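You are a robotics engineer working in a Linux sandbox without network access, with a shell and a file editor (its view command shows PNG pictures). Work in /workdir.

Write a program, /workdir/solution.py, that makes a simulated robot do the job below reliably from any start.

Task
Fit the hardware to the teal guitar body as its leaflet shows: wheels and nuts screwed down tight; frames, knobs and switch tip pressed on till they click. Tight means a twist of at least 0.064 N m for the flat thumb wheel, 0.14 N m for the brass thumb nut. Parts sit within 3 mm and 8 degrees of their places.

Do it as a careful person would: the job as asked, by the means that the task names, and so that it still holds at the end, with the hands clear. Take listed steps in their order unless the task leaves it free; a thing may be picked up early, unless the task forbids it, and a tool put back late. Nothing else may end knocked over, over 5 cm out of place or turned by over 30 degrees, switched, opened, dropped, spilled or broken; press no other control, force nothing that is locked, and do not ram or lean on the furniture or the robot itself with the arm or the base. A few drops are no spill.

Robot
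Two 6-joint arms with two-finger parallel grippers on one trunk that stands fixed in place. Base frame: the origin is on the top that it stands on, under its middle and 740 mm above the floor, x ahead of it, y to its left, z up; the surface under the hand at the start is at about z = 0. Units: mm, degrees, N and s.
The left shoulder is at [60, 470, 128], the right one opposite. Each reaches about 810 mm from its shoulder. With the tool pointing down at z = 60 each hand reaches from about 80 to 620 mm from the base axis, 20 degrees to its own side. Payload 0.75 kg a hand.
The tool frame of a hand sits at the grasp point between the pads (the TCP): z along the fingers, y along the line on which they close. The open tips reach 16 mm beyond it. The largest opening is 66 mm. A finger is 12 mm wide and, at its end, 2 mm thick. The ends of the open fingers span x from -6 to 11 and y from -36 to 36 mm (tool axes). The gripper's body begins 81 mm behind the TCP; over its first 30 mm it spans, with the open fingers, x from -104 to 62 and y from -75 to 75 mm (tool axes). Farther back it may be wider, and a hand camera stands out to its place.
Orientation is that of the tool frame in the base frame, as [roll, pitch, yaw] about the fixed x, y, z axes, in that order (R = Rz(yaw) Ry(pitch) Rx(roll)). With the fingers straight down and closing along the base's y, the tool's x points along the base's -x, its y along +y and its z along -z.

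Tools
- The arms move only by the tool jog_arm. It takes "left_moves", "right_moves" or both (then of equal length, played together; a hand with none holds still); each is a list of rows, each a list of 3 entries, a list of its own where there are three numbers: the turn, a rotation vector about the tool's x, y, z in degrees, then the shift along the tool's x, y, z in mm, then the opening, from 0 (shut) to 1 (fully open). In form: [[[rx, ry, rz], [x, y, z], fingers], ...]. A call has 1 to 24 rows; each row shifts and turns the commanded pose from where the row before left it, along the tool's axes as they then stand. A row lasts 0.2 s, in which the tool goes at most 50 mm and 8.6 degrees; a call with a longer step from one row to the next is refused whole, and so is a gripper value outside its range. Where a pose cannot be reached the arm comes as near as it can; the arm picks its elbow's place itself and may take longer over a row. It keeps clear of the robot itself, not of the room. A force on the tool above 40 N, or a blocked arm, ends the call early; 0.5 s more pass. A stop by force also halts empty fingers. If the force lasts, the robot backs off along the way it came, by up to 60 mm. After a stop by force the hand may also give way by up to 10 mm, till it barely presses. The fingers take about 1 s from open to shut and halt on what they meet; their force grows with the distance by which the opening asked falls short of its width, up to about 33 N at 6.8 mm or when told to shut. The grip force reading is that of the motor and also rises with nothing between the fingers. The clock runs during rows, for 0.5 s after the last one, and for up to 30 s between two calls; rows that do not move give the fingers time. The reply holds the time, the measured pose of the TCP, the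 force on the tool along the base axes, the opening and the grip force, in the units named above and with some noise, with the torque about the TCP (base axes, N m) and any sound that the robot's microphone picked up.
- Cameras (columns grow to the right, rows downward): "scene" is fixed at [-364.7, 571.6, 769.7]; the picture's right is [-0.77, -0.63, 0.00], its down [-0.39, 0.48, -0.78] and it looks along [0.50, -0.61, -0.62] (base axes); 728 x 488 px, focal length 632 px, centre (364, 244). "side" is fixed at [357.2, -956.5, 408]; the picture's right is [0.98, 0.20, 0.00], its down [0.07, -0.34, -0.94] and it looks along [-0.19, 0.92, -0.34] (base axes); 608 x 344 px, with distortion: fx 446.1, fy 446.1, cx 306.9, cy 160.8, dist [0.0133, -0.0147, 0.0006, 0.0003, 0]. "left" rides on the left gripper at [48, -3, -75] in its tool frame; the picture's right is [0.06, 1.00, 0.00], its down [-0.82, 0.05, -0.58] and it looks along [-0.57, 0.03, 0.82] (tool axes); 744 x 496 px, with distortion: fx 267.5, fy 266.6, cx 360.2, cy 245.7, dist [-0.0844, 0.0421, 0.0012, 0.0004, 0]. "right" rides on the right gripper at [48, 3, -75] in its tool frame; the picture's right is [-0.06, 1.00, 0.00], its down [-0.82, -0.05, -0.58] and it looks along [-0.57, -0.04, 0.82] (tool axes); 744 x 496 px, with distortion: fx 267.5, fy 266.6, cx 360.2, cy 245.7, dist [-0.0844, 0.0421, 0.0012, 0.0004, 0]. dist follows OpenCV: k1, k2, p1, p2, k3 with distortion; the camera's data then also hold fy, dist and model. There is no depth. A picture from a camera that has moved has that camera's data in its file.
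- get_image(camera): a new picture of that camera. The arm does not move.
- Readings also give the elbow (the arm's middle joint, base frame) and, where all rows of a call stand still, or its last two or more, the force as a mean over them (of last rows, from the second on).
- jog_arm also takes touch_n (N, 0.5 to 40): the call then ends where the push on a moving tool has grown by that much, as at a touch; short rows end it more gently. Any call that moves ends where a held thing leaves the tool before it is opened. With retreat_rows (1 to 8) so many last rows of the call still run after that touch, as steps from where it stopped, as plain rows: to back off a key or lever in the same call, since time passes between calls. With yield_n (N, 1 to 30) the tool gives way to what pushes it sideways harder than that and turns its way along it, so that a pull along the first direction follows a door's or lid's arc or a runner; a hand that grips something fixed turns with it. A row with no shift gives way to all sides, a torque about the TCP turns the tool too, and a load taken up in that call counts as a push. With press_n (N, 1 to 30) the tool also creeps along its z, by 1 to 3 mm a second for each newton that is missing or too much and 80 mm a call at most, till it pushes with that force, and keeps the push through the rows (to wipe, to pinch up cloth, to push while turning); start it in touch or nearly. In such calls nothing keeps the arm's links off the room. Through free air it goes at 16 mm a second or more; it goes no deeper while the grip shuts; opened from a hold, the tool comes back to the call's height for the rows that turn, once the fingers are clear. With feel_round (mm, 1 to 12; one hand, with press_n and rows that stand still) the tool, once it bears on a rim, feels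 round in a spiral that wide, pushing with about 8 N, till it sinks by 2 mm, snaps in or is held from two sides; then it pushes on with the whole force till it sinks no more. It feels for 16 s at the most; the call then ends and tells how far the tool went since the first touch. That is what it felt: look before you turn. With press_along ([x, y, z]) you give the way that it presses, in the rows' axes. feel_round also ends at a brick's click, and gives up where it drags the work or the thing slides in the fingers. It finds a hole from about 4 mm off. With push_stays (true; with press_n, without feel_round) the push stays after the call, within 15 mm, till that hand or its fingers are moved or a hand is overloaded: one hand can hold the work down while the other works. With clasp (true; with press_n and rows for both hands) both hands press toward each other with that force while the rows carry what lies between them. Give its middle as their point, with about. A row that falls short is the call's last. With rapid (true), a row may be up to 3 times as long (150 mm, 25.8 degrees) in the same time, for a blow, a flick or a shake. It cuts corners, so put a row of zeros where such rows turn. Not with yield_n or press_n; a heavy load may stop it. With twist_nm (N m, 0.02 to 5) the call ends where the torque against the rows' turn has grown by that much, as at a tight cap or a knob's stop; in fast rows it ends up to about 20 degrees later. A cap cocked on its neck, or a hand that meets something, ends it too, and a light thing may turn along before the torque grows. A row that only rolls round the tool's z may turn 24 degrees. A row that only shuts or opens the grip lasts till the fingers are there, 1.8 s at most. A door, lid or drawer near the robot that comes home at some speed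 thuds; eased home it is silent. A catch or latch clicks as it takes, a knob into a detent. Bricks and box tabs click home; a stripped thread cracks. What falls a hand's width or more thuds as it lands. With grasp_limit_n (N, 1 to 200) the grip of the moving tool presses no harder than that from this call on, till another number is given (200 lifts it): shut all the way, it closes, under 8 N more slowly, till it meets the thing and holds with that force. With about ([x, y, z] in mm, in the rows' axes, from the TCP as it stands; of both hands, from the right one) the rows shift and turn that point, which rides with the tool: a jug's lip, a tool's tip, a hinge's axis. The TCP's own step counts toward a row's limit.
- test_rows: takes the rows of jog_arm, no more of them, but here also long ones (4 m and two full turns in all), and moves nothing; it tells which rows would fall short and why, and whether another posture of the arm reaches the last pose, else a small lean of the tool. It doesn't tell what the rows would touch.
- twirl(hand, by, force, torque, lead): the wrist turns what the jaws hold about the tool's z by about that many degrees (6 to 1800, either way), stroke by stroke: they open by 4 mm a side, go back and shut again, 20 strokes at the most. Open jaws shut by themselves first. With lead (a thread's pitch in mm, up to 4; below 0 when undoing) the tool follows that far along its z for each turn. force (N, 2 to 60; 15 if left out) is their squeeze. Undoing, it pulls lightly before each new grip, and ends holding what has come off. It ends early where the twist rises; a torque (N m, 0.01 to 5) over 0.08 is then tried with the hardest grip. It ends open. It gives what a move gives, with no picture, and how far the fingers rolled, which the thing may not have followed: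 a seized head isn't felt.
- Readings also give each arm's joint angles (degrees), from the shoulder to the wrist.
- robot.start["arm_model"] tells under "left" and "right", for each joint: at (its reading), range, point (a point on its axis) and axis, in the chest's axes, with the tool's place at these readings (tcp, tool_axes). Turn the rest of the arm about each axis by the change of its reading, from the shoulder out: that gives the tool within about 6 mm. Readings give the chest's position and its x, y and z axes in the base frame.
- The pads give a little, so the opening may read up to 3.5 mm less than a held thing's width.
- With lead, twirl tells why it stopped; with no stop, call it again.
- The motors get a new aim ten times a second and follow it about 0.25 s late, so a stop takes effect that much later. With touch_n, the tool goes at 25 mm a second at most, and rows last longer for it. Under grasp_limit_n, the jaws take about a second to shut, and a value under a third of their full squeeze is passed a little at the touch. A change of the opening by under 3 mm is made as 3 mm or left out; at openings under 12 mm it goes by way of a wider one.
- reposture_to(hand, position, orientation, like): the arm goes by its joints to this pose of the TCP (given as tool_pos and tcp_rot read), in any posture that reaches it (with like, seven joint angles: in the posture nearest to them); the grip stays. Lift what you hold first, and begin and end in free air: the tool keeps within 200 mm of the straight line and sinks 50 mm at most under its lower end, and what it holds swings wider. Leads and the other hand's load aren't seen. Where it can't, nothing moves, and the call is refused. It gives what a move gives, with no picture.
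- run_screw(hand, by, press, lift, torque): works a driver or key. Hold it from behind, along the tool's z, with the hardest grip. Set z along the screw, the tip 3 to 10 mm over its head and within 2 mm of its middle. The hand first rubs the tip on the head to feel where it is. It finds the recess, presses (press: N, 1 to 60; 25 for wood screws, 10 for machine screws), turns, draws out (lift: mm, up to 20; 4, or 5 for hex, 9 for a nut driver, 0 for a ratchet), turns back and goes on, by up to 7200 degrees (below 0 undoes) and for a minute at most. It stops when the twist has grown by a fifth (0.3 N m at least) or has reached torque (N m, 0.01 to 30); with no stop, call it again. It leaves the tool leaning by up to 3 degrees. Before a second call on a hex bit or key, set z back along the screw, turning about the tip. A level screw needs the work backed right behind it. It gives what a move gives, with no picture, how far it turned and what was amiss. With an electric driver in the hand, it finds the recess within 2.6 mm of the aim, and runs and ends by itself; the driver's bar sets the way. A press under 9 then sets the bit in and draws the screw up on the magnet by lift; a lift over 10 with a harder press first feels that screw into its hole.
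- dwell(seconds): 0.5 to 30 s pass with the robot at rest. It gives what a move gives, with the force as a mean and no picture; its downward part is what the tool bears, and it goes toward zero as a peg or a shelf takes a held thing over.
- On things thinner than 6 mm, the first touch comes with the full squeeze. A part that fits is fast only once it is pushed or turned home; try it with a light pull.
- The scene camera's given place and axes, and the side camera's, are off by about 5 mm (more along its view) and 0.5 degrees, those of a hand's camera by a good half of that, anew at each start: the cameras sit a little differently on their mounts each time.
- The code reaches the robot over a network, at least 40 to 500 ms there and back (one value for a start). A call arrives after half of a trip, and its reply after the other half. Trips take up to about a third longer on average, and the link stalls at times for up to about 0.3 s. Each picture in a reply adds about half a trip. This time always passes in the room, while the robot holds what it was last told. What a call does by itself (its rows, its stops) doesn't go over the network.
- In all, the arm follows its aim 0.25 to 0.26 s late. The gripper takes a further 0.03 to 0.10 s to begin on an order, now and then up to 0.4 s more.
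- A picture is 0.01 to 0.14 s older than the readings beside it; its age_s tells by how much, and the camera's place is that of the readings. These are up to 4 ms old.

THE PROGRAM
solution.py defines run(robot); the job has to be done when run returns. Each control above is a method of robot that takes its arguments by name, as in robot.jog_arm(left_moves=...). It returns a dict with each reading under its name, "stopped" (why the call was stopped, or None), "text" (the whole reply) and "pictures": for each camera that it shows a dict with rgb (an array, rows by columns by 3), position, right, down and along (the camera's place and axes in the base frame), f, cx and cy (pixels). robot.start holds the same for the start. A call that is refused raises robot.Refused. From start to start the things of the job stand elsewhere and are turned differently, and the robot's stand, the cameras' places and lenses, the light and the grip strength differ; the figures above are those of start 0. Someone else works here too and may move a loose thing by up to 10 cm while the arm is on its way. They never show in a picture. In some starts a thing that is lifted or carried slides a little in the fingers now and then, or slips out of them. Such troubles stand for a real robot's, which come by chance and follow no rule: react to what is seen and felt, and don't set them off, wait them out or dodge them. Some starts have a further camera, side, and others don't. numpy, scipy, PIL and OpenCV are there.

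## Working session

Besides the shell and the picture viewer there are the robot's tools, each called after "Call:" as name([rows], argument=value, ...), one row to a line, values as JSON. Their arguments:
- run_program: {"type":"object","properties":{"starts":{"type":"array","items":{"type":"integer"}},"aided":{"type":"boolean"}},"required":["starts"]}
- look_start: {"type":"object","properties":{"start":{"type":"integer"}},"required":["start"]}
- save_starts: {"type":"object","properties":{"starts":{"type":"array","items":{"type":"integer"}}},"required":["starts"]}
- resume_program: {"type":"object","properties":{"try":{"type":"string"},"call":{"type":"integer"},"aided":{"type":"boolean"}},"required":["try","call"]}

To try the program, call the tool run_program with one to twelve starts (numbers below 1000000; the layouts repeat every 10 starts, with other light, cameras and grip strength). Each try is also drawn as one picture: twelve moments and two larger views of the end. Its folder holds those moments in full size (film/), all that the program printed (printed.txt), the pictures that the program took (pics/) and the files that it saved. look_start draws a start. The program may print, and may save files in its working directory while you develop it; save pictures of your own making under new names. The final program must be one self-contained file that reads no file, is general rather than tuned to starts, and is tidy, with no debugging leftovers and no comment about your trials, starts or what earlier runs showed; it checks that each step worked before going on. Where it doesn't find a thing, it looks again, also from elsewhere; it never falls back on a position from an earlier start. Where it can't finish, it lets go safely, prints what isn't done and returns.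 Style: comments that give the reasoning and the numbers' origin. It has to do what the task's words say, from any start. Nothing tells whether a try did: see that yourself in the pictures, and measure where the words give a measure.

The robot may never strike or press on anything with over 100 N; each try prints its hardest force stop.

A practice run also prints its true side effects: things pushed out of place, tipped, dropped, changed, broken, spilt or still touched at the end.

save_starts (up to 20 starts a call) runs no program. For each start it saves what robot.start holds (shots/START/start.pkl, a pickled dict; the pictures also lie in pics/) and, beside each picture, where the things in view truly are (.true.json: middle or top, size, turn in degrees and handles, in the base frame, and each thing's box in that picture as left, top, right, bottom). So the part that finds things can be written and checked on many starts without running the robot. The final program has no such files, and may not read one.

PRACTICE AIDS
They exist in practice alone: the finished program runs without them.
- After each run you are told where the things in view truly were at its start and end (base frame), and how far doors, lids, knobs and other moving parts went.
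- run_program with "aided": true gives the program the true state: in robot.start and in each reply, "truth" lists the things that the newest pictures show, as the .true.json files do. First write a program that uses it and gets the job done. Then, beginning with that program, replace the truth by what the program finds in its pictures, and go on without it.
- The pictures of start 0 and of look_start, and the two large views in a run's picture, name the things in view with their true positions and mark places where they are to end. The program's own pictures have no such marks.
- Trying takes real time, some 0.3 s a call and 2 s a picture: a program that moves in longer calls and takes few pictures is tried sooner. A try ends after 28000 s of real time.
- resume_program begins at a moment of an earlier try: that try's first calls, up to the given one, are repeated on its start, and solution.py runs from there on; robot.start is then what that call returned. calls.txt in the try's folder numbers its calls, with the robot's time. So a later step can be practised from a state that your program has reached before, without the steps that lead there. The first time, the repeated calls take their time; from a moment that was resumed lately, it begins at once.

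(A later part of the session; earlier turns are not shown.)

Call:
run_program(starts=[251,249,240,243], aided=true)

```text
start 251: the program ran to its end; ended at 1881 s after 1335 calls; force stops 0; side effects: none; picture: runs/048_start251/film.png
truly, at the start (base frame, mm): silver pickup middle [317.0, 229.0, 17.0], turned -28.0 degrees; black pickup middle [203.0, 268.0, 17.0], turned -9.0 degrees; silver bridge middle [135.0, -20.0, 7.0], turned 168.0 degrees; black tailpiece middle [255.0, -274.0, 6.0], turned -74.0 degrees; black switch ring middle [450.0, 240.0, 16.0], turned -90.0 degrees; white pickguard middle [448.0, 345.0, 16.0], turned -90.0 degrees; cream pickup frame middle [558.0, 315.0, 5.0], turned 170.0 degrees; cream pickup frame middle [293.0, 336.0, 5.0], turned -142.0 degrees; flat thumb wheel middle [355.0, -311.0, 15.0], turned -92.0 degrees; brass thumb nut middle [544.0, -246.0, 6.0], turned -36.0 degrees; flat thumb wheel middle [410.0, -313.0, 15.0], turned -92.0 degrees; brass thumb nut middle [72.0, -254.0, 6.0], turned 99.0 degrees; gold guitar knob middle [604.0, -350.0, 8.0], turned -155.0 degrees; gold guitar knob middle [47.0, -192.0, 8.0], turned -124.0 degrees; black guitar knob middle [133.0, -267.0, 8.0], turned -155.0 degrees; black guitar knob middle [521.0, -364.0, 8.0], turned -93.0 degrees
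truly, at the end (base frame, mm): silver pickup middle [337.0, 24.0, 41.0], turned 89.0 degrees; black pickup middle [335.0, -62.0, 41.0], turned -90.0 degrees; silver bridge middle [335.0, -109.0, 59.0], turned -91.0 degrees; black tailpiece middle [333.0, -157.0, 51.0], turned 89.0 degrees; black switch ring middle [428.0, 93.0, 44.0], turned -45.0 degrees; white pickguard middle [262.0, 39.0, 51.0], turned -91.0 degrees; cream pickup frame middle [336.0, -62.0, 47.0], turned -89.0 degrees; cream pickup frame middle [337.0, 24.0, 47.0], turned -91.0 degrees; flat thumb wheel middle [372.0, -109.0, 49.0], turned -75.0 degrees; brass thumb nut middle [375.0, -157.0, 63.0], turned 51.0 degrees; flat thumb wheel middle [298.0, -107.0, 49.0], turned -57.0 degrees; brass thumb nut middle [293.0, -155.0, 63.0], turned 54.0 degrees; gold guitar knob middle [246.0, -50.0, 52.0], turned 34.0 degrees; gold guitar knob middle [225.0, -96.0, 52.0], turned -123.0 degrees; black guitar knob middle [250.0, -191.0, 52.0], turned -104.0 degrees; black guitar knob middle [227.0, -145.0, 52.0], turned -33.0 degrees

start 249: the program ran to its end; ended at 1328 s after 1048 calls; force stops 0; side effects: none; picture: runs/048_start249/film.png
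truly, at the start (base frame, mm): silver pickup middle [64.0, 274.0, 17.0], turned 21.0 degrees; black pickup middle [87.0, 90.0, 17.0], turned -35.0 degrees; silver bridge middle [501.0, -380.0, 7.0], turned 24.0 degrees; black tailpiece middle [116.0, -132.0, 6.0], turned 70.0 degrees; black switch ring middle [504.0, 258.0, 16.0], turned -111.0 degrees; white pickguard middle [540.0, 356.0, 16.0], turned -111.0 degrees; cream pickup frame middle [289.0, 255.0, 5.0], turned 94.0 degrees; cream pickup frame middle [240.0, 384.0, 5.0], turned 112.0 degrees; flat thumb wheel middle [334.0, -330.0, 15.0], turned -93.0 degrees; brass thumb nut middle [319.0, -426.0, 12.0], turned 142.0 degrees; flat thumb wheel middle [389.0, -333.0, 15.0], turned -93.0 degrees; brass thumb nut middle [387.0, -266.0, 6.0], turned -103.0 degrees; gold guitar knob middle [257.0, -292.0, 8.0], turned -178.0 degrees; gold guitar knob middle [303.0, -266.0, 8.0], turned -24.0 degrees; black guitar knob middle [478.0, -459.0, 8.0], turned -63.0 degrees; black guitar knob middle [140.0, -280.0, 8.0], turned -59.0 degrees
truly, at the end (base frame, mm): silver pickup middle [337.0, 25.0, 41.0], turned 89.0 degrees; black pickup middle [336.0, -61.0, 41.0], turned 90.0 degrees; silver bridge middle [335.0, -108.0, 59.0], turned 89.0 degrees; black tailpiece middle [335.0, -156.0, 51.0], turned 89.0 degrees; black switch ring middle [429.0, 93.0, 44.0], turned 180.0 degrees; white pickguard middle [262.0, 40.0, 51.0], turned -91.0 degrees; cream pickup frame middle [338.0, 25.0, 47.0], turned 89.0 degrees; cream pickup frame middle [336.0, -61.0, 47.0], turned -88.0 degrees; flat thumb wheel middle [299.0, -107.0, 49.0], turned -53.0 degrees; brass thumb nut middle [376.0, -156.0, 63.0], turned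 -146.0 degrees; flat thumb wheel middle [373.0, -108.0, 49.0], turned -70.0 degrees; brass thumb nut middle [294.0, -155.0, 63.0], turned -105.0 degrees; gold guitar knob middle [246.0, -50.0, 52.0], turned -179.0 degrees; gold guitar knob middle [226.0, -96.0, 52.0], turned -51.0 degrees; black guitar knob middle [228.0, -145.0, 52.0], turned 55.0 degrees; black guitar knob middle [251.0, -190.0, 52.0], turned -44.0 degrees

start 240: the program ran to its end; ended at 1444 s after 1120 calls; force stops 0; side effects: none; picture: runs/048_start240/film.png
truly, at the start (base frame, mm): silver pickup middle [85.0, 195.0, 17.0], turned 68.0 degrees; black pickup middle [299.0, 230.0, 17.0], turned -29.0 degrees; silver bridge middle [535.0, -346.0, 7.0], turned 93.0 degrees; black tailpiece middle [76.0, -309.0, 6.0], turned -106.0 degrees; black switch ring middle [432.0, 236.0, 16.0], turned -91.0 degrees; white pickguard middle [432.0, 341.0, 16.0], turned -91.0 degrees; cream pickup frame middle [195.0, 278.0, 5.0], turned -61.0 degrees; cream pickup frame middle [315.0, 327.0, 5.0], turned -68.0 degrees; flat thumb wheel middle [363.0, -299.0, 15.0], turned -94.0 degrees; brass thumb nut middle [266.0, -422.0, 6.0], turned -98.0 degrees; flat thumb wheel middle [418.0, -302.0, 15.0], turned -94.0 degrees; brass thumb nut middle [332.0, -426.0, 12.0], turned 137.0 degrees; gold guitar knob middle [191.0, -454.0, 8.0], turned -104.0 degrees; gold guitar knob middle [245.0, -258.0, 8.0], turned -179.0 degrees; black guitar knob middle [138.0, -103.0, 8.0], turned 57.0 degrees; black guitar knob middle [520.0, -270.0, 8.0], turned 73.0 degrees
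truly, at the end (base frame, mm): silver pickup middle [340.0, 28.0, 41.0], turned -90.0 degrees; black pickup middle [340.0, -58.0, 41.0], turned 91.0 degrees; silver bridge middle [339.0, -104.0, 59.0], turned 90.0 degrees; black tailpiece middle [339.0, -152.0, 51.0], turned 90.0 degrees; black switch ring middle [429.0, 98.0, 44.0], turned -45.0 degrees; white pickguard middle [264.0, 42.0, 51.0], turned -90.0 degrees; cream pickup frame middle [340.0, -58.0, 47.0], turned 92.0 degrees; cream pickup frame middle [340.0, 28.0, 47.0], turned -90.0 degrees; flat thumb wheel middle [377.0, -104.0, 49.0], turned -75.0 degrees; brass thumb nut middle [381.0, -152.0, 63.0], turned -83.0 degrees; flat thumb wheel middle [303.0, -104.0, 49.0], turned -63.0 degrees; brass thumb nut middle [299.0, -152.0, 63.0], turned 156.0 degrees; gold guitar knob middle [230.0, -94.0, 52.0], turned -3.0 degrees; gold guitar knob middle [250.0, -48.0, 52.0], turned -180.0 degrees; black guitar knob middle [257.0, -188.0, 52.0], turned 176.0 degrees; black guitar knob middle [233.0, -143.0, 52.0], turned 104.0 degrees

start 243: the program ran to its end; ended at 1423 s after 1073 calls; force stops 0; side effects: none; picture: runs/048_start243/film.png
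truly, at the start (base frame, mm): silver pickup middle [136.0, 221.0, 17.0], turned -84.0 degrees; black pickup middle [259.0, 302.0, 17.0], turned -7.0 degrees; silver bridge middle [537.0, -322.0, 7.0], turned -69.0 degrees; black tailpiece middle [242.0, -353.0, 6.0], turned -96.0 degrees; black switch ring middle [434.0, 235.0, 16.0], turned -93.0 degrees; white pickguard middle [438.0, 340.0, 16.0], turned -93.0 degrees; cream pickup frame middle [345.0, 242.0, 5.0], turned -91.0 degrees; cream pickup frame middle [566.0, 279.0, 5.0], turned 84.0 degrees; flat thumb wheel middle [365.0, -305.0, 15.0], turned -90.0 degrees; brass thumb nut middle [283.0, -399.0, 6.0], turned 103.0 degrees; flat thumb wheel middle [420.0, -305.0, 15.0], turned -90.0 degrees; brass thumb nut middle [231.0, -453.0, 6.0], turned 74.0 degrees; gold guitar knob middle [133.0, -142.0, 8.0], turned 61.0 degrees; gold guitar knob middle [291.0, -302.0, 8.0], turned -88.0 degrees; black guitar knob middle [9.0, -281.0, 8.0], turned -73.0 degrees; black guitar knob middle [36.0, -175.0, 8.0], turned -143.0 degrees
truly, at the end (base frame, mm): silver pickup middle [340.0, 28.0, 41.0], turned -90.0 degrees; black pickup middle [339.0, -58.0, 41.0], turned -89.0 degrees; silver bridge middle [339.0, -105.0, 59.0], turned -90.0 degrees; black tailpiece middle [339.0, -153.0, 51.0], turned -90.0 degrees; black switch ring middle [430.0, 98.0, 44.0], turned -49.0 degrees; white pickguard middle [264.0, 42.0, 51.0], turned -91.0 degrees; cream pickup frame middle [340.0, -58.0, 47.0], turned 91.0 degrees; cream pickup frame middle [340.0, 28.0, 47.0], turned 90.0 degrees; flat thumb wheel middle [376.0, -104.0, 49.0], turned -67.0 degrees; brass thumb nut middle [298.0, -152.0, 63.0], turned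 131.0 degrees; flat thumb wheel middle [302.0, -104.0, 49.0], turned -53.0 degrees; brass thumb nut middle [380.0, -152.0, 63.0], turned 97.0 degrees; gold guitar knob middle [133.0, -142.0, 8.0], turned 61.0 degrees; gold guitar knob middle [291.0, -302.0, 8.0], turned -88.0 degrees; black guitar knob middle [232.0, -143.0, 52.0], turned -101.0 degrees; black guitar knob middle [10.0, -108.0, 8.0], turned -159.0 degrees
Stopped at the black knob: it lies where no hand can take it.
Not fitted: black knob, gold knob, gold knob
```

```bash
cd /workdir && md5sum solution.py old/final_c.py && ls runs | tail -8 && tail -40 runs/048_start243/notes.txt | cut -c1-220
```

```text
44bd084f6f692d24d6abd7a0f8facd71  solution.py
9310b4c21da6e3e3a55dfef7251a47d0  old/final_c.py
047_start254
047_start256
047_start258
047_start259
048_start240
048_start243
048_start249
048_start251
[1038]    leaning black knob (7.0 -112.3 0.5|0.0 0.1 10.0) 0.96 4 gaps 0.5 0.5
[1038]    leaning black knob (7.1 -112.3 0.7|0.0 0.1 10.0) 0.96 4 gaps 0.7 0.7
[1038]    leaning black knob (32.0 -6.3 73.9|-4.5 -40.5 11.3) 0.57 2 gaps 0.8 -424.4
[1038]    leaning black knob (14.6 -114.8 15.1|-18.5 -6.0 5.6) 0.69 4 gaps 19.3 11.0
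[1038]    rack (-38.1 -44.0 -0.0|0.1 0.2 94.2) 0.21 3
[1038]    rack (-64.0 44.7 0.0|0.0 0.0 0.0) 0.0 0
[1038]    rack (212.0 -327.3 0.0|0.0 0.0 55.2) 0.0 0
[1038]    rack (232.8 -299.3 0.1|-0.2 0.1 59.3) 0.62 1
[1038]    cand black knob (7.0 -112.3 0.3|0.0 0.1 -0.0) 1.15 0.07 0.4 4
[1038] seek black knob ['(7.0 -112.3 0.3|0.0 0.1 -0.0)'] T[133.0, -142.0] yaw 61.0 tilt 0 z [0.0, 16.0] T[291.0, -302.0] yaw -88.0 tilt 0 z [0.0, 16.0] T[232.0, -143.0] yaw -101.0 tilt 0 z [44.0, 60.0] T[10.0, -108.0] ya
[1038] TROUBLE it lies where no hand can take it
[1040] ===== 14 black knob  
[1055]    leaning black knob (6.6 -112.5 -0.8|0.0 0.1 0.0) 0.7 4 gaps -0.7 -0.8
[1055]    leaning black knob (6.5 -112.4 -0.9|0.0 0.1 0.0) 0.7 4 gaps -0.9 -0.9
[1055]    leaning black knob (7.0 -112.5 0.4|0.0 0.1 10.0) 0.74 4 gaps 0.4 0.4
[1055]    leaning black knob (7.1 -112.5 0.6|0.0 0.1 9.9) 0.74 4 gaps 0.7 0.6
[1055]    leaning black knob (128.7 -147.1 4.4|-0.0 0.0 -0.2) 0.84 3 gaps 1.7 -11.3
[1055]    leaning black knob (30.2 -9.6 71.3|-5.6 -41.9 11.0) 0.56 2 gaps -5.2 -427.6
[1055]    rack (-38.6 -45.0 -0.5|-0.5 0.7 90.3) 0.46 3
[1055]    rack (-38.1 -57.7 -0.4|-0.5 0.4 89.9) 0.42 4
[1055]    rack (212.0 -325.5 0.0|0.0 0.0 57.3) 0.0 0
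[1055]    rack (231.1 -298.2 0.2|0.1 0.2 59.7) 0.59 1
[1055]    cand black knob (6.9 -112.5 0.2|0.0 0.1 -0.0) 0.93 0.06 0.6 4
[1055] seek black knob ['(6.9 -112.5 0.2|0.0 0.1 -0.0)'] T[133.0, -142.0] yaw 61.0 tilt 0 z [0.0, 16.0] T[291.0, -302.0] yaw -88.0 tilt 0 z [0.0, 16.0] T[232.0, -143.0] yaw -101.0 tilt 0 z [44.0, 60.0] T[10.0, -108.0] ya
[1055] TROUBLE it lies where no hand can take it
[1057] ===== 14 black knob  
[1072]    leaning black knob (6.7 -112.3 0.0|0.0 0.1 0.0) 0.54 4 gaps 0.1 -0.0
[1072]    leaning black knob (6.7 -112.3 -0.2|0.0 0.1 0.0) 0.53 4 gaps -0.2 -0.2
[1072]    leaning black knob (6.8 -112.3 0.2|0.0 0.1 10.0) 0.53 4 gaps 0.3 0.2
[1072]    leaning black knob (6.9 -112.3 0.5|0.0 0.2 6.4) 0.55 4 gaps 0.5 0.5
[1072]    leaning black knob (12.9 -114.4 14.4|-13.3 1.2 5.0) 0.8 4 gaps 17.3 11.5
[1072]    leaning black knob (28.9 -2.0 69.3|-1.1 -40.0 11.1) 0.56 2 gaps -12.0 -428.8
[1072]    rack (-38.6 -46.4 -0.4|-0.4 0.4 90.1) 0.41 3
[1072]    rack (-36.8 -58.6 0.2|0.2 -0.3 89.1) 0.39 4
[1072]    rack (212.0 -325.5 0.0|0.0 0.0 57.3) 0.0 0
[1072]    rack (230.0 -299.2 0.1|-0.2 0.1 59.9) 0.62 1
[1072]    cand black knob (6.9 -112.3 0.3|0.0 0.2 -0.0) 0.74 0.07 0.4 4
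[1072] seek black knob ['(6.9 -112.3 0.3|0.0 0.2 -0.0)'] T[133.0, -142.0] yaw 61.0 tilt 0 z [0.0, 16.0] T[291.0, -302.0] yaw -88.0 tilt 0 z [0.0, 16.0] T[232.0, -143.0] yaw -101.0 tilt 0 z [44.0, 60.0] T[10.0, -108.0] ya
[1072] TROUBLE it lies where no hand can take it
[1073] real 855 cpu 106
```

```bash
cd /workdir && cat tmp/rp.py && cat tmp/t91.py && wc -l src/*
```

```text
exec(open('tmp/ld.py').read())
K={k.name:k for k in KINDS}
Arm.allows=lambda s,T:True
def replay(run,n):
    S=pickle.load(open(f'runs/{run}/s_{n:04d}.pkl','rb')); B,cal=pickle.load(open(f'runs/{run}/cal.pkl','rb')); arms=[]
    for side,off,m in cal: a=Arm(FakeRobot(2),side,[]); a.offsets=off; a.mount=m; arms.append(a)
    b=Bench(arms,S['body']); b.card,b.card_margin=S['card']; b.loose=[Part(K[k],T) for k,T in S['loose']]; b.doubted=[Part(K[k],T) for k,T in S['doubted']]
    b.done=[STEPS[i] for i in S['done']]; b.racks={r:T for r,T in zip((WHEEL_RACK,RING_RACK),S['racks']) if T is not None}; b.fallen={K[k]:v if isinstance(v,list) else [np.array([0,0,v])] for k,v in S['fallen'].items()}
    kind=K[S['kind']]; truth=[t for t in S['truth'] if all(w in t['name'] for w in kind.name.split()) and ('frame' in t['name'])==(kind is CREAM_FRAME)]
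    return b,arms,[picof(k) for k in S['pictures']],kind,truth
def searches(run): return sorted(int(f[-8:-4]) for f in glob.glob(f'runs/{run}/s_*.pkl'))
def first_after(run,n): return min(k for k in searches(run) if k>n)
def ts(truth): return ' '.join(f"T{t['centre']} yaw {t['yaw']} tilt {t['tilt']} z {t['foot_top_z']}" for t in truth).replace('.0','')
def views(P,at,items=(),r=80,n=5,size=300):
    out=[]
    for p in sorted(P,key=lambda p:norm(p.camera[:3,3]-at))[:n]:
        u,v=p.pixels(np.array([at],float))[0].astype(int); z=size/2/r
        big=np.pad(overlay(p,list(items),'',z),((size,size),(size,size),(0,0))); U,V=int(np.clip(u*z,0,744*z))+size//2,int(np.clip(v*z,0,496*z))+size//2
        out.append(big[V:V+size,U:U+size])
    return out+[np.zeros((size,size,3),np.uint8)]*(n-len(out))
exec(open('tmp/rp.py').read())
import sys
for run,at,stepno in (('044_start226',297,3),('044_start221',int(sys.argv[1]),5)) if len(sys.argv)>1 else (('044_start226',297,3),):
    n=first_after(run,at)
    b,arms,P,kind,truth=replay(run,n)
    print(ts(truth))
    b.find_fallen(kind,P,b.fallen[kind][-1])
    for part in b.spare(kind):
        print(fmt(part.pose))
        t=time.time()
        way=plan(arms,b,part,STEPS[stepno]); print('plan',way.cost)
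        way=plan_shove(arms,b,part,STEPS[stepno])
        print(way and (way.purpose, way.arm.side, way.cost, fmt(way.pick@DOWN), way.opening, way.span, fmt(way.goal)), time.time()-t)
    80 src/1_base.py
   157 src/2_shapes.py
   156 src/3_models.py
   285 src/4_vision.py
   361 src/5_arm.py
   401 src/6_plan.py
   576 src/7_find.py
   636 src/8_job.py
  2652 total
```

```bash
cd /workdir && grep -v '^\[[0-9]*\]    ' runs/048_start243/notes.txt | cut -c1-330 | tail -60; ls runs/048_start243; cat runs/048_start243/printed.txt
```

```text
[897] shut 11.3 [ 0.27 -0.33 -1.07]
[899] in hand (0.20 -0.04 -1.76|0.03 -2.94 0.02) 0.96 26 w 11.3
[901] in hand (-0.40 -0.03 0.62|-0.09 0.35 -0.04) 0.93 27 w 11.3
[908] put down (150.0 0.0 0.0|0.0 0.0 -120.0) sunk -2.3 True
[912]   < test_rows left hand would fall short: row 11, 12, 13 (row 11: the arm would meet the other arm; short by 46.0 mm and 2.0 degrees; no clear posture reaches the last pose from here; it does with the tool turned by [-8.0, 29.0, 0.0] degrees about the base axes)
[912] plan switch tip left 1.6 (152.3 -0.3 0.0|0.0 0.0 -120.0) tool (158.2 1.3 22.0|0.0 15.0 15.0) fit 
[915] spot (1.11 -2.31 -0.00|0.00 0.00 0.00) z -0.0 0.75 47 
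[918] spot (0.60 0.12 -0.15|0.00 0.00 0.00) z -0.2 0.75 49 
[922] at grip [-0.68 -0.31  0.83]
[923] shut 11.3 [0.36 0.24 0.24]
[927] in hand (-0.13 0.04 -0.07|0.04 -0.04 0.01) 0.69 29 w 11.3
[927]   body (-1.16 -0.44 -0.28|-0.09 0.31 -0.02) 0.88 189
[929] in hand (-0.14 0.05 -0.09|0.01 -0.03 0.00) 0.78 60 w 11.3
[929]   body (-0.01 -0.13 0.30|0.00 0.44 0.05) 0.86 118
[931] in hand (-0.16 0.04 -0.05|-0.00 -0.02 0.00) 0.76 90 w 11.3
[931]   body (-0.13 0.29 0.46|-0.08 0.15 -0.03) 0.83 110
[932] hover [0.14 0.61 4.33]
[938]   <  heard: snap
[940] lowered [  1.29   0.21 -10.59] of 10.3 
[943] ===== 13 black knob  
[945] plan black knob right 8.0 (32.0 -179.6 -0.0|-0.0 0.1 -0.0) tool (40.2 -184.4 16.4|-0.1 35.1 -30.1) regrip (210.0 -300.0 0.0|0.0 0.0 -135.0)
[948] spot (-3.55 12.05 0.05|0.07 0.09 0.00) z 0.0 0.2 92 T[16.0, -124.0] yaw -159.0 tilt 0 z [0.0, 16.0]
[963] seek black knob ['(4.2 -285.2 -0.1|-0.1 0.0 0.0)', '(7.3 -113.1 -0.0|0.1 0.1 -0.0)'] T[133.0, -142.0] yaw 61.0 tilt 0 z [0.0, 16.0] T[291.0, -302.0] yaw -88.0 tilt 0 z [0.0, 16.0] T[9.0, -281.0] yaw -73.0 tilt 0 z [0.0, 16.0] T[10.0, -108.0] yaw -159.0 tilt 0 z [0.0, 16.0]
[964] plan black knob right 8.3 (4.2 -285.2 -0.1|-0.1 0.0 0.0) tool (13.7 -285.2 16.4|-0.1 35.0 -0.0) regrip (210.0 -300.0 0.0|0.0 0.0 -135.0)
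[966] spot (1.43 -0.84 -1.40|0.03 0.07 0.00) z -1.5 1.33 100 T[9.0, -281.0] yaw -73.0 tilt 0 z [0.0, 16.0]
[969] spot (0.30 -0.13 -0.39|-0.00 -0.00 0.00) z -1.9 1.38 100 T[9.0, -281.0] yaw -73.0 tilt 0 z [0.0, 16.0]
[973] at grip [-0.62  0.4  -0.17]
[974] shut 23.2 [-0.64 -0.12 -0.37]
[976] in hand (0.22 -0.05 -0.41|0.02 1.04 0.02) 0.88 58 w 23.2
[978] in hand (0.31 0.00 -1.16|-0.03 -1.47 -0.02) 0.91 67 w 23.2
[985] put down (210.0 -300.0 0.0|0.0 0.0 -135.0) sunk 0.2 True
[989] plan black knob right 0.0 (210.1 -301.7 0.0|0.0 0.0 -135.0) tool (212.2 -299.5 19.7|0.0 0.0 45.0) fit 
[991] spot (4.43 -0.97 -2.14|0.00 0.00 -0.00) z -2.1 0.96 117 T[220.0, -298.0] yaw -117.0 tilt 0 z [0.0, 16.0]
[994] spot (-0.03 -0.13 -0.57|0.00 0.00 0.00) z -2.7 0.88 117 T[220.0, -298.0] yaw -117.0 tilt 0 z [0.0, 16.0]
[998] at grip [-0.02 -1.26  0.06]
[999] shut 22.7 [-0.39 -1.72 -1.53]
[1002] in hand (-0.12 0.02 -0.60|-0.03 -0.41 -0.01) 0.79 71 w 22.7
[1002]   body (-0.84 -0.97 -0.80|0.10 0.01 -0.06) 0.87 254
[1004] in hand (-0.13 0.03 -0.60|0.01 -0.51 -0.01) 0.77 142 w 22.7
[1004]   body (-0.10 0.13 0.02|-0.00 0.03 0.02) 0.87 247
[1006] in hand (-0.13 0.02 -0.54|-0.03 -0.47 -0.01) 0.73 213 w 22.7
[1006]   body (-0.05 -0.14 0.29|0.01 -0.06 -0.02) 0.86 235
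[1009] hover [-0.07 -0.46  3.22]
[1015] lowered [-0.39  0.48 -8.97] of 8.9 T[233.0, -143.0] yaw -102.0 tilt 0 z [45.0, 61.0]
[1016] push 12 [-0.26 -0.3  -0.16] [-0.47 -0.57 13.23] 22.5 []
[1017] push 16 [-0.26 -0.3  -0.26] [-0.31 -0.33 15.42] 22.5 []
[1018]   <  heard: snap
[1018] push 20 [-0.24  0.09 -1.34] [ 0.51  1.64 19.19] 22.5 ['snap']
[1021] ===== 14 black knob  
[1021] TROUBLE it lies where no hand can take it
[1023] ===== 14 black knob  
[1038] seek black knob ['(7.0 -112.3 0.3|0.0 0.1 -0.0)'] T[133.0, -142.0] yaw 61.0 tilt 0 z [0.0, 16.0] T[291.0, -302.0] yaw -88.0 tilt 0 z [0.0, 16.0] T[232.0, -143.0] yaw -101.0 tilt 0 z [44.0, 60.0] T[10.0, -108.0] yaw -159.0 tilt 0 z [0.0, 16.0]
[1038] TROUBLE it lies where no hand can take it
[1040] ===== 14 black knob  
[1055] seek black knob ['(6.9 -112.5 0.2|0.0 0.1 -0.0)'] T[133.0, -142.0] yaw 61.0 tilt 0 z [0.0, 16.0] T[291.0, -302.0] yaw -88.0 tilt 0 z [0.0, 16.0] T[232.0, -143.0] yaw -101.0 tilt 0 z [44.0, 60.0] T[10.0, -108.0] yaw -159.0 tilt 0 z [0.0, 16.0]
[1055] TROUBLE it lies where no hand can take it
[1057] ===== 14 black knob  
[1072] seek black knob ['(6.9 -112.3 0.3|0.0 0.2 -0.0)'] T[133.0, -142.0] yaw 61.0 tilt 0 z [0.0, 16.0] T[291.0, -302.0] yaw -88.0 tilt 0 z [0.0, 16.0] T[232.0, -143.0] yaw -101.0 tilt 0 z [44.0, 60.0] T[10.0, -108.0] yaw -159.0 tilt 0 z [0.0, 16.0]
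[1072] TROUBLE it lies where no hand can take it
[1073] real 855 cpu 106
c_0135.jpg
c_0138.jpg
c_0147.jpg
c_0151.jpg
c_0166.jpg
c_0169.jpg
c_0172.jpg
c_0180.jpg
c_0184.jpg
c_0202.jpg
c_0207.jpg
c_0210.jpg
c_0221.jpg
c_0225.jpg
c_0240.jpg
c_0243.jpg
c_0252.jpg
c_0256.jpg
c_0292.jpg
c_0295.jpg
c_0303.jpg
c_0307.jpg
c_0368.jpg
c_0371.jpg
c_0379.jpg
c_0383.jpg
c_0445.jpg
c_0448.jpg
c_0456.jpg
c_0460.jpg
c_0474.jpg
c_0477.jpg
c_0480.jpg
c_0488.jpg
c_0492.jpg
c_0503.jpg
c_0507.jpg
c_0510.jpg
c_0518.jpg
c_0522.jpg
c_0597.jpg
c_0600.jpg
c_0608.jpg
c_0612.jpg
c_0718.jpg
c_0721.jpg
c_0731.jpg
c_0735.jpg
c_0747.jpg
c_0750.jpg
c_0753.jpg
c_0763.jpg
c_0767.jpg
c_0777.jpg
c_0782.jpg
c_0785.jpg
c_0812.jpg
c_0830.jpg
c_0833.jpg
c_0862.jpg
c_0865.jpg
c_0889.jpg
c_0892.jpg
c_0915.jpg
c_0918.jpg
c_0927.jpg
c_0931.jpg
c_0948.jpg
c_0966.jpg
c_0969.jpg
c_0991.jpg
c_0994.jpg
c_1002.jpg
c_1006.jpg
cal.pkl
calls.txt
film
film.png
kept.pkl
log.pkl
notes.txt
pics
printed.txt
s_0809.pkl
s_0827.pkl
s_0963.pkl
s_1038.pkl
s_1055.pkl
s_1072.pkl
solution.py
Stopped at the black knob: it lies where no hand can take it.
Not fitted: black knob, gold knob, gold knob
```

```bash
cd /workdir && cat src/6_plan.py
```

```text
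# ---------------------------------------------------------------- room for the hand

def block(*ranges, step=20):
    axes = [np.linspace(a, b, int((b - a) / step) + 2) for a, b in ranges]
    return np.stack(np.meshgrid(*axes), -1).reshape(-1, 3)


# Behind the fingers (tool axes): their rail, the camera, the housing opposite it, the wrist.
HAND_POINTS = np.vstack([block((-45, 62), (-75, 75), (-111, -81)), block((36, 62), (-15, 15), (-81, -68)),
                         block((-104, -45), (-25, 25), (-111, -84)),
                         block((-125, -45), (-25, 25), (-160, -111), step=28),
                         block((-35, 35), (-35, 35), (-235, -111), step=40)])


def finger_points(opening):
    """The fingers are wedges that widen all round from a tip of 9 by 2 mm."""
    return np.array([(x, side * (opening / 2 + y), 16.2 - s)
                     for s in (0, 4, 9, 15, 22, 30, 40, 52, 66, 82)
                     for x in np.linspace(-1 - 0.36 * s, 8 + 0.2 * s, 3)
                     for y in (0.1 * s, min(1.9 + 0.457 * s, 34)) for side in (-1, 1)])


def corner_points(shape):
    return np.vstack([rim[0] for solid in shape.solids for rim in (solid.top, solid.foot)])


def underside(kind, T):
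    return apply(T, corner_points(kind.shape))[:, 2].min()


def middle(kind, T):
    return apply(T, (0, 0, kind.height / 2))


def columns(shape, T):
    """Height and plan outline of each of a shape's solids."""
    solids = [apply(T, np.vstack([solid.top[0], solid.foot[0]])) for solid in shape.solids]
    return [(p[:, 2].max(), cv2.convexHull(p[:, :2].astype(np.float32))[:, 0]) for p in solids]


class Terrain:
    """A height map of all that the hand has to stay above.

    Nothing on the bench overhangs, so from a pose that is clear the way straight up is too.
    """

    CELL, CORNER, SIZE = 2.0, np.array([-300, -900]), (600, 900)

    def __init__(self, columns):
        heights = np.zeros(self.SIZE, np.float32)
        for height, outline in sorted(columns, key=lambda column: column[0]):
            cv2.fillPoly(heights, [self.cells(np.asarray(outline))[:, ::-1].copy()], float(height))
        # Things are grown by 2 mm for the fingers, which the camera guides, and by 10 mm for the rest.
        self.heights, self.near, self.wide = heights, self.grown(heights, 2), self.grown(heights, 10)

    def grown(self, heights, radius):
        n = 2 * int(radius / self.CELL) + 1
        return cv2.dilate(heights, cv2.getStructuringElement(cv2.MORPH_ELLIPSE, (n, n)))

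    def cells(self, points):
        cells = np.round((points[..., :2] - self.CORNER) / self.CELL).astype(np.int32)
        return cells.clip(0, np.array(self.SIZE, np.int32) - 1)

    def at(self, heights, points):
        cells = self.cells(np.asarray(points))
        return heights[cells[..., 0], cells[..., 1]]

    def offers(self, floor):
        """A map of where there is something to lie on at this height, give or take 10 mm sideways."""
        return self.grown((np.abs(self.heights - floor) < 2.5).astype(np.uint8), 10) > 0

    def room(self, heights, poses, points):
        """For each of an array of poses, the least height of its points over a map."""
        rooms = []
        for some in np.array_split(poses, len(poses) // 500 + 1):
            placed = points @ some[:, :3, :3].transpose(0, 2, 1) + some[:, None, :3, 3]
            rooms.append((placed[..., 2] - self.at(heights, placed)).min(1))
        return np.concatenate(rooms)


def raised(poses, heights):
    poses = poses.copy()
    poses[..., 2, 3] += heights
    return poses


def apart(tools, T):
    """The angle between each of an array of poses and T; infinite for those that are somewhere else."""
    traces = (tools[..., :3, :3] * T[:3, :3]).sum((-2, -1))
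    near = norm(tools[..., :3, 3] - T[:3, 3], axis=-1) < 18
    return np.where(near, np.arccos(((traces - 1) / 2).clip(-1, 1)), np.inf)


def strain(arm, tools, rise=0):
    """How ill each of an array of poses suits the arm; infinite if it, or rise above it, is out of reach.

    Small steps are coarse with the elbow stretched or the wrist straight, and with the elbow
    folded the hand is close to the arm's own foot.
    """
    q = arm.angles(raised(tools, rise)) / DEG
    cost = ((55 - q[:, 2]).clip(0) / 22) ** 2 + ((35 - q[:, 4]).clip(0) / 15) ** 2
    cost += ((q[:, 2] - 135).clip(0) / 15) ** 2
    cost += (q[:, 5] / 400) ** 2 + ((np.abs(q[:, 0]) - 68).clip(0) / 6) ** 2
    reached = arm.reaches(tools, 3 * DEG) & arm.reaches(raised(tools, rise), 3 * DEG)
    return np.where(reached, cost, np.inf)


def effort(arm, terrain, kind, tools, opening, rise):
    """The cost of working at each of an array of tool poses, and how far to stay above it.

    A slanting hand sees less well from where its camera is, and a crowded one may touch things.
    The fingertips keep 2.5 mm over what a part lies on, as they sink a little on shutting and
    would bear in its stead; a thin part leaves less room for that.
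    """
    clearance = min(2.5, (kind.height - 2.5) / 2.6)
    cost, lift = np.full(len(tools), np.inf), np.zeros(len(tools))
    some = (tools[:, 2, 2] < -np.cos(58 * DEG)) & (np.abs(tools[:, 2, 1]) < np.sin(37 * DEG))
    cost[some] = strain(arm, tools[some], rise)
    some = np.isfinite(cost)
    T, fingers = tools[some], finger_points(opening)
    lift[some] = (clearance - terrain.room(terrain.near, T, fingers)).clip(0)
    crowding = (-1.5 - terrain.room(terrain.wide, T, fingers)).clip(0, 8)
    headroom = terrain.room(terrain.wide, T, HAND_POINTS) + lift[some]
    slant, roll = np.arccos((-T[:, 2, 2]).clip(-1, 1)) / DEG, np.arcsin(T[:, 2, 1]) / DEG
    cost[some] += ((slant / 25) ** 2 + (roll / 10) ** 2 + (-T[:, 2, 0]).clip(0)
                   + lift[some] / 10 + (lift[some] - MOST_LIFT).clip(0) ** 2 + crowding / 8
                   + ((20 - headroom).clip(0) / 12) ** 2 + np.where(headroom < 6, np.inf, 0))
    return cost, lift


@lru_cache(None)
def grips(kind):
    """Tool poses in a part's axes: jaws across its width, at all slants about the closing line."""
    frames = [shift(z=kind.grip)] + [shift(z=kind.grip) @ turn(2, np.pi)] * (kind.spins == 1)
    if kind.shape is PICKUP:   # one that has fallen on its side is taken by its top and its underside
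        frames += [shift(z=kind.height / 2) @ turn(1, side * np.pi / 2) for side in (-1, 1)]
    return np.array([frame @ turn(2, np.pi / 2) @ turn(1, pitch * DEG) @ DOWN @ shift(*-PAD)
                     for frame in frames for pitch in range(-180, 180, 5)])


# By how much the jaws are wider than a part: to take it, to let it go, and at the least.
OPEN_GAP, RELEASE_GAP, SHUT_GAP = 14, 9, 3
PICK_RISE = 40      # from this far above its grip the camera finds a part
HOVERS = (32, 18, 9)   # from these heights over its place the camera guides a held part
MOST_LIFT = 3.5     # any higher than its grip, the pads would hardly cover a part
# A part that lies at start is taken at the tool pose pick, with the jaws open to opening and a
# width of span between them.  purpose is "fit", "regrip" or one of SHOVES; it is put down at goal.
Transfer = namedtuple("Transfer", "cost arm start pick opening span goal purpose")
SHOVES = ("drag", "hoist")


class Holds:
    """The ways to hold a part that lies at T: a row for each grip, a column for each of its spins."""

    def __init__(self, arm, terrain, kind, T, gap=OPEN_GAP, rise=PICK_RISE):
        self.kind, self.parts = kind, spun(kind, T)
        cost, lift = effort(arm, terrain, kind, self.tools.reshape(-1, 4, 4), kind.width + gap, rise)
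        # The grip lies above a part's middle, so that upside down it leaves more to spare.
        cost[lift > MOST_LIFT + (T[2, 2] < -0.5) * (2 * kind.grip - kind.height)] = np.inf
        self.cost, self.lift = (a.reshape(-1, kind.spins).astype(np.float32) for a in (cost, lift))

    @property
    def tools(self):
        return self.parts[None] @ grips(self.kind)[:, None]


def transfer(kind, picks, places, purpose):
    """The best arm and grip, from each arm's holds where the part is and where it is to be."""
    totals = {arm: picks[arm].cost.min(1) + places[arm].cost.min(1) for arm in picks}
    arm = min(totals, key=lambda arm: totals[arm].min())
    here, there, grip = picks[arm], places[arm], totals[arm].argmin()
    i, j = here.cost[grip].argmin(), there.cost[grip].argmin()
    pick = shift(z=max(here.lift[grip, i], there.lift[grip, j])) @ here.parts[i] @ grips(kind)[grip]
    return Transfer(totals[arm][grip], arm, here.parts[i], pick,
                    min(kind.width + OPEN_GAP, FULL_OPENING), kind.width, there.parts[j], purpose)


def spun(kind, T):
    """The pose T turned in every way that leaves the part the same."""
    return np.array([T @ turn(2, 2 * np.pi * i / kind.spins) for i in range(kind.spins)])


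def resting(kind, tilt):
    """The pose of a part that is tilted so and set down with its middle over the origin."""
    T = tilt @ shift(z=-kind.height / 2)
    return shift(z=-underside(kind, T)) @ T


def lying(kind):
    """A round part on its side, or a pickup on its end: half way to being turned over."""
    return resting(kind, turn(0, np.pi / 2))


def free_spots(terrain, kind):
    """Poses on the bench in which a part may be put down for a new grip."""
    yaws = np.arange(0, 2 * np.pi / kind.spins, 30 * DEG)
    rests = [turn(2, yaw) for yaw in yaws]
    if kind.shape is PICKUP or (kind.spins == ROUND and kind.height > 5):
        rests += [turn(2, yaw) @ lying(kind) for yaw in np.arange(12) * 30 * DEG]
    spots = [shift(x + 330, y) @ rest for x, y in grid((180, 60), (420, 60)) for rest in rests]
    rims = corner_points(kind.shape) * 1.2
    return [T for T in spots if not terrain.at(terrain.wide, apply(T, rims)).any()]


def stopovers(arms, bench, terrain, part, step):
    """Each arm's holds at each free spot.  One that is shunned or by the mat is a last resort."""
    kind, start, end = part.kind, part.pose[:3, 3], bench.seat(step)[:3, 3]
    for spot in free_spots(terrain, kind):
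        holds, at = {arm: Holds(arm, terrain, kind, spot) for arm in arms}, middle(kind, spot)
        faults = bench.by_mat(kind, spot) + sum(norm(at - point) < 30 for point in bench.shunned)
        # The longer the way round, the more things there are under it for the part to fall on.
        extra = norm(at - start) + norm(at - end) - norm(end - start)
        for each in holds.values():
            each.cost += 3 * DETOUR * faults + extra / 800
        yield holds


def seatings(arms, bench, terrain, step):
    """Each arm's holds for a part at a step's place."""
    kind, rise = step.kind, step.entry - step.seat + HOVERS[0]
    holds = {arm: Holds(arm, terrain, kind, bench.seat(step), SHUT_GAP, rise) for arm in arms}
    # The hand has to turn about a thread's axis.  A part twists out of a slanting grip when it is
    # pressed, and so does a pickup when it meets the rim of its cavity.
    steepest = {"screw": 2, "press": 22, None: 32 if kind.shape is PICKUP else 90}[step.finish] * DEG
    for each in holds.values():
        each.cost[each.tools[..., 2, 2] > -np.cos(steepest)] = np.inf
    return holds


def onward_costs(stops, places):
    """The cost of the way to a part's place from each of many spots, by way of up to two others."""
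    def by_grip(holds):
        return np.concatenate([each.cost.min(1) for each in holds.values()])

    costs, from_hand = np.array([by_grip(holds) for holds in stops]), by_grip(places)
    for _ in range(3):
        from_spot = (costs + from_hand).min(1)
        from_hand = np.minimum(from_hand, (costs + from_spot[:, None]).min(0) + DETOUR)
    return from_spot


def plan(arms, bench, part, step):
    """The next transfer of a part toward a step's place: straight there, or to a spot for a new grip."""
    kind, terrain = part.kind, bench.terrain(without=part)
    picks = {arm: Holds(arm, terrain, kind, part.pose) for arm in arms}
    places = seatings(arms, bench, terrain, step)
    for arm in arms:
        picks[arm].cost[:] += bench.mistrust(picks[arm].tools)
        if kind is SWITCH_RING and RING_RACK in bench.racks and part.pose[2, 3] > BOARD + 4:
            # The ribs under the ring reach its rim, and jaws that caught them would lift the whole
            # rack.  They leave the most room for jaws that close across the rack.
            picks[arm].cost[:] += 30 * (picks[arm].tools[..., :3, 1] @ bench.racks[RING_RACK][:3, 0]) ** 2
    stops = None
    for _ in range(30):
        best = transfer(kind, picks, places, "fit")
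        if best.cost > DETOUR + 1 and any(np.isfinite(here.cost).any() for here in picks.values()):
            stops = stops or list(stopovers(arms, bench, terrain, part, step))
            for holds, onward in zip(stops, onward_costs(stops, places)):
                first = transfer(kind, picks, holds, "regrip")
                if first.cost + DETOUR + onward < best.cost:
                    best = first._replace(cost=first.cost + DETOUR + onward)
        if not np.isfinite(best.cost) or best.arm.allows(best.pick):
            return best
        here = picks[best.arm]
        here.cost[apart(here.tools, best.pick) < 12 * DEG] = np.inf   # the robot itself is in the way
    return best._replace(cost=np.inf)


def pinches(kind, T):
    """Rough grips on a part, askew or off its middle: their cost, tool poses, opening and span."""
    z = max(apply(T, (0, 0, kind.grip))[2], middle(kind, T)[2])
    slope = -T[:2, 2] / T[2, 2] if T[2, 2] > 0.7 else np.zeros(2)   # one that leans is higher at one end
    pieces = [kind.shape] + [Shape([bar]) for bar in kind.shape.solids if kind is CREAM_FRAME]
    slants = np.array([turn(2, flip) @ turn(1, pitch * DEG) @ DOWN @ shift(*-PAD)
                       for flip in (0, np.pi) for pitch in range(-55, 56, 5)])
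    # A slanting finger passes beside the part for longer than it is wide: from first to last.
    fingers = np.array([apply(slant, finger_points(0)) for slant in slants])
    low = fingers[..., 0] * (z + fingers[..., 2] < apply(T, corner_points(kind.shape))[:, 2].max() + 2)
    first, last = low.min(1, keepdims=True) - 2, low.max(1, keepdims=True) + 2
    for piece in pieces:
        rims = apply(T, corner_points(piece))
        centre, size, angle = cv2.minAreaRect(rims[:, :2].astype(np.float32))
        for yaw, (length, span) in ((angle, size), (angle + 90, size[::-1])):
            # Jaws that shut askew turn the part square.
            for askew in np.array([0, -18, 18, -27, 27, -35, 35, -45, 45, -55, 55]) * DEG:
                for along in (0, -0.25, 0.25, -0.4, 0.4) if length > 40 else (0, -0.25, 0.25):
                    at = standing(*centre, z, yaw * DEG) @ shift(along * length) @ turn(2, askew)
                    at[2, 3] += slope @ (at[:2, 3] - middle(kind, T)[:2])
                    x, y, _ = apply(inv(at), rims).T
                    widths = 2 * (np.abs(y) * ((x > first) & (x < last))).max(1)
                    openings = 3 * np.ceil((widths.clip(span) + RELEASE_GAP) / 3)
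                    for opening in np.unique(openings[openings <= FULL_OPENING]):
                        yield 8 * askew ** 2 + 4 * abs(along), at @ slants[openings == opening], opening, span


def on_guitar(kind, T):
    """Whether a part lies on the guitar: on a rack it is at 14 mm at most, in the neck pocket at 19."""
    return underside(kind, T) > 16.5


def hoists(bench, terrain, kind, T):
    """The shortest ways to lift a pinched part from T to a free spot: displacements, each with a cost."""
    rims, down = corner_points(kind.shape), shift(*-middle(kind, T)[:2], -underside(kind, T))
    ways = []
    for x, y, yaw in grid((210, 30), (450, 30), (90 * DEG, 30 * DEG)):
        move = standing(x + 330, y, 0, yaw) @ down
        if not (terrain.at(terrain.wide, apply(move @ T, 1.2 * rims)).any() or bench.by_mat(kind, move @ T)):
            ways.append((move[None], abs(yaw) + norm((move @ T - T)[:2, 3]) / 400))
    return sorted(ways, key=lambda way: way[1])[:400]


def drags(bench, terrain, kind, T):
    """The ways to draw a pinched part from T across the bench: rows of displacements, each with a cost."""
    rims = corner_points(kind.shape)
    for step in grid((140, 20), (140, 20), (0, 1)):
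        way = np.array([shift(*s * step) for s in np.linspace(0, 1, 21)])
        if (30 < norm(step) < 150 and terrain.room(terrain.near, way[3:] @ T, rims).min() > -3
                and terrain.room(terrain.wide, way[-1:] @ T, rims)[0] > -3):
            # The mat's edge stops a part that is drawn against it.
            before, after = (bench.over_mat(apply(move @ T, rims), 3).sum() for move in way[[0, -1]])
            yield way, norm(step) / 50 + 100 * (after > before)


def plan_shove(arms, bench, part, step):
    """For a part that no proper grip fits: pinch it and move it to a better spot."""
    kind, terrain, start = part.kind, bench.terrain(without=part), part.pose
    # Drawn off the guitar it would tip over the edge, and among a rack's pegs it cannot be drawn at all.
    ways = [] if on_guitar(kind, start) else list(drags(bench, terrain, kind, start))
    purpose, options = "drag" if ways else "hoist", []
    for price, tools, opening, span in pinches(kind, start):
        for arm in arms:
            cost, lift = effort(arm, terrain, kind, tools, opening, PICK_RISE)
            picks, cost = raised(tools, lift), cost + price + bench.mistrust(tools)
            options += [Transfer(cost[i], arm, start, picks[i], opening, span, None, purpose)
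                        for i in np.nonzero(np.isfinite(cost) & (lift < MOST_LIFT))[0]]
    spots, places = [], seatings(arms, bench, terrain, step)
    for way, price in ways or hoists(bench, terrain, kind, start):
        picks = {arm: Holds(arm, terrain, kind, way[-1] @ start) for arm in arms}
        ease = min(transfer(kind, picks, places, "fit").cost,
                   *(holds.cost.min() + 2 * DETOUR for holds in picks.values()))
        # If it cannot be taken there either, it had best get away from the trunk.
        spots.append((min(ease, 70 - (way[-1] @ start)[0, 3] / 10) + price, way))
    spots.sort(key=lambda spot: spot[0])
    for option in sorted(options, key=lambda option: option.cost)[:300:5]:
        for _, way in spots if option.arm.allows(option.pick) else []:
            tools = way @ option.pick
            cost, lift = effort(option.arm, terrain, kind, tools, option.opening, PICK_RISE)
            if np.isfinite(cost).all() and lift.max() < MOST_LIFT and option.arm.allows(tools[-1]):
                return option._replace(goal=way[-1] @ start)
    return None


DETOUR = 3.0                    # the cost of putting a part down and taking it up again
TRAVEL_HEIGHT = 90              # 20 mm over the tallest of the guitar's hardware
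SIGHT = np.array([-0.33, 0, 0.944])   # tool axes; toward the part of the picture that the fingers leave free


def viewpoint(arm, terrain, point, distance, yaw, pitch=0.0):
    """A tool pose from which the camera sees the point, as near as may be to a yaw and pitch."""
    turns = grid((180 * DEG, 15 * DEG), (40 * DEG, 10 * DEG))
    tools = np.array([turn(2, yaw + a) @ turn(1, pitch + b) @ DOWN for a, b in turns])
    tools[:, :3, 3] = point - tools[:, :3, :3] @ (arm.mount[:3, 3] + distance * SIGHT)
    cost = strain(arm, tools) / 4 + ((turns / (40 * DEG, 20 * DEG)) ** 2).sum(1)
    room = terrain.room(terrain.wide, tools, np.vstack([HAND_POINTS, finger_points(arm.opening)]))
    cost[room < 25] = np.inf
    for i in np.argsort(cost)[:12]:
        if np.isfinite(cost[i]) and arm.allows(tools[i]):
            return tools[i]
    raise NoWay("the camera cannot get to see it")


def parking(arm):
    """Out of the other hand's way and clear of the work, near to where the hands start."""
    return standing(300, 380 * np.sign(arm.shoulder[1]), 220) @ DOWN


def travel(arm, terrain, T, load=np.zeros((0, 3))):
    """Go up, swing over and come down at T.  load has the points of a held part, in tool axes."""
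    points = np.vstack([HAND_POINTS, finger_points(arm.opening), load])
    margin = np.array([0, 2, 6, 2, 4, 0]) * DEG

    def overhead(P):
        lack = max(TRAVEL_HEIGHT - apply(P, points)[:, 2].min(), 0)
        options = raised(np.array([P] * 11), np.linspace(lack, 0, 11))
        return options[np.argmax(np.r_[arm.reaches(options[:-1], margin), True])]

    up, over = overhead(arm.tool), overhead(T)
    first, last, park = arm.inverse(np.array([up, over, parking(arm)]))
    midway = arm.forward((first + last) / 2)
    # Near the leaflet there may be no room for the hand to roll; at its parking place there is.
    aside = [arm.forward(np.r_[park[:5], q[5]]) for q in (first, last)]
    for stops in ([], [shift(z=40) @ midway], [shift(z=90) @ midway], [parking(arm)], aside):
        q = arm.inverse(np.array([up] + stops + [over]))
        way = np.array([arm.forward(p) for a, b in zip(q, q[1:]) for p in np.linspace(a, b, 30)])
        room = terrain.room(terrain.wide, way, points)
        if room.min() > min(12, room[0] - 1, room[-1] - 1) and all(arm.reaches(P) for P in stops):
            arm.follow(arm.line(up, 30) + stops + [over] + arm.line(T, 30, over))
            return
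    raise NoWay("the hand has no clear way")
```

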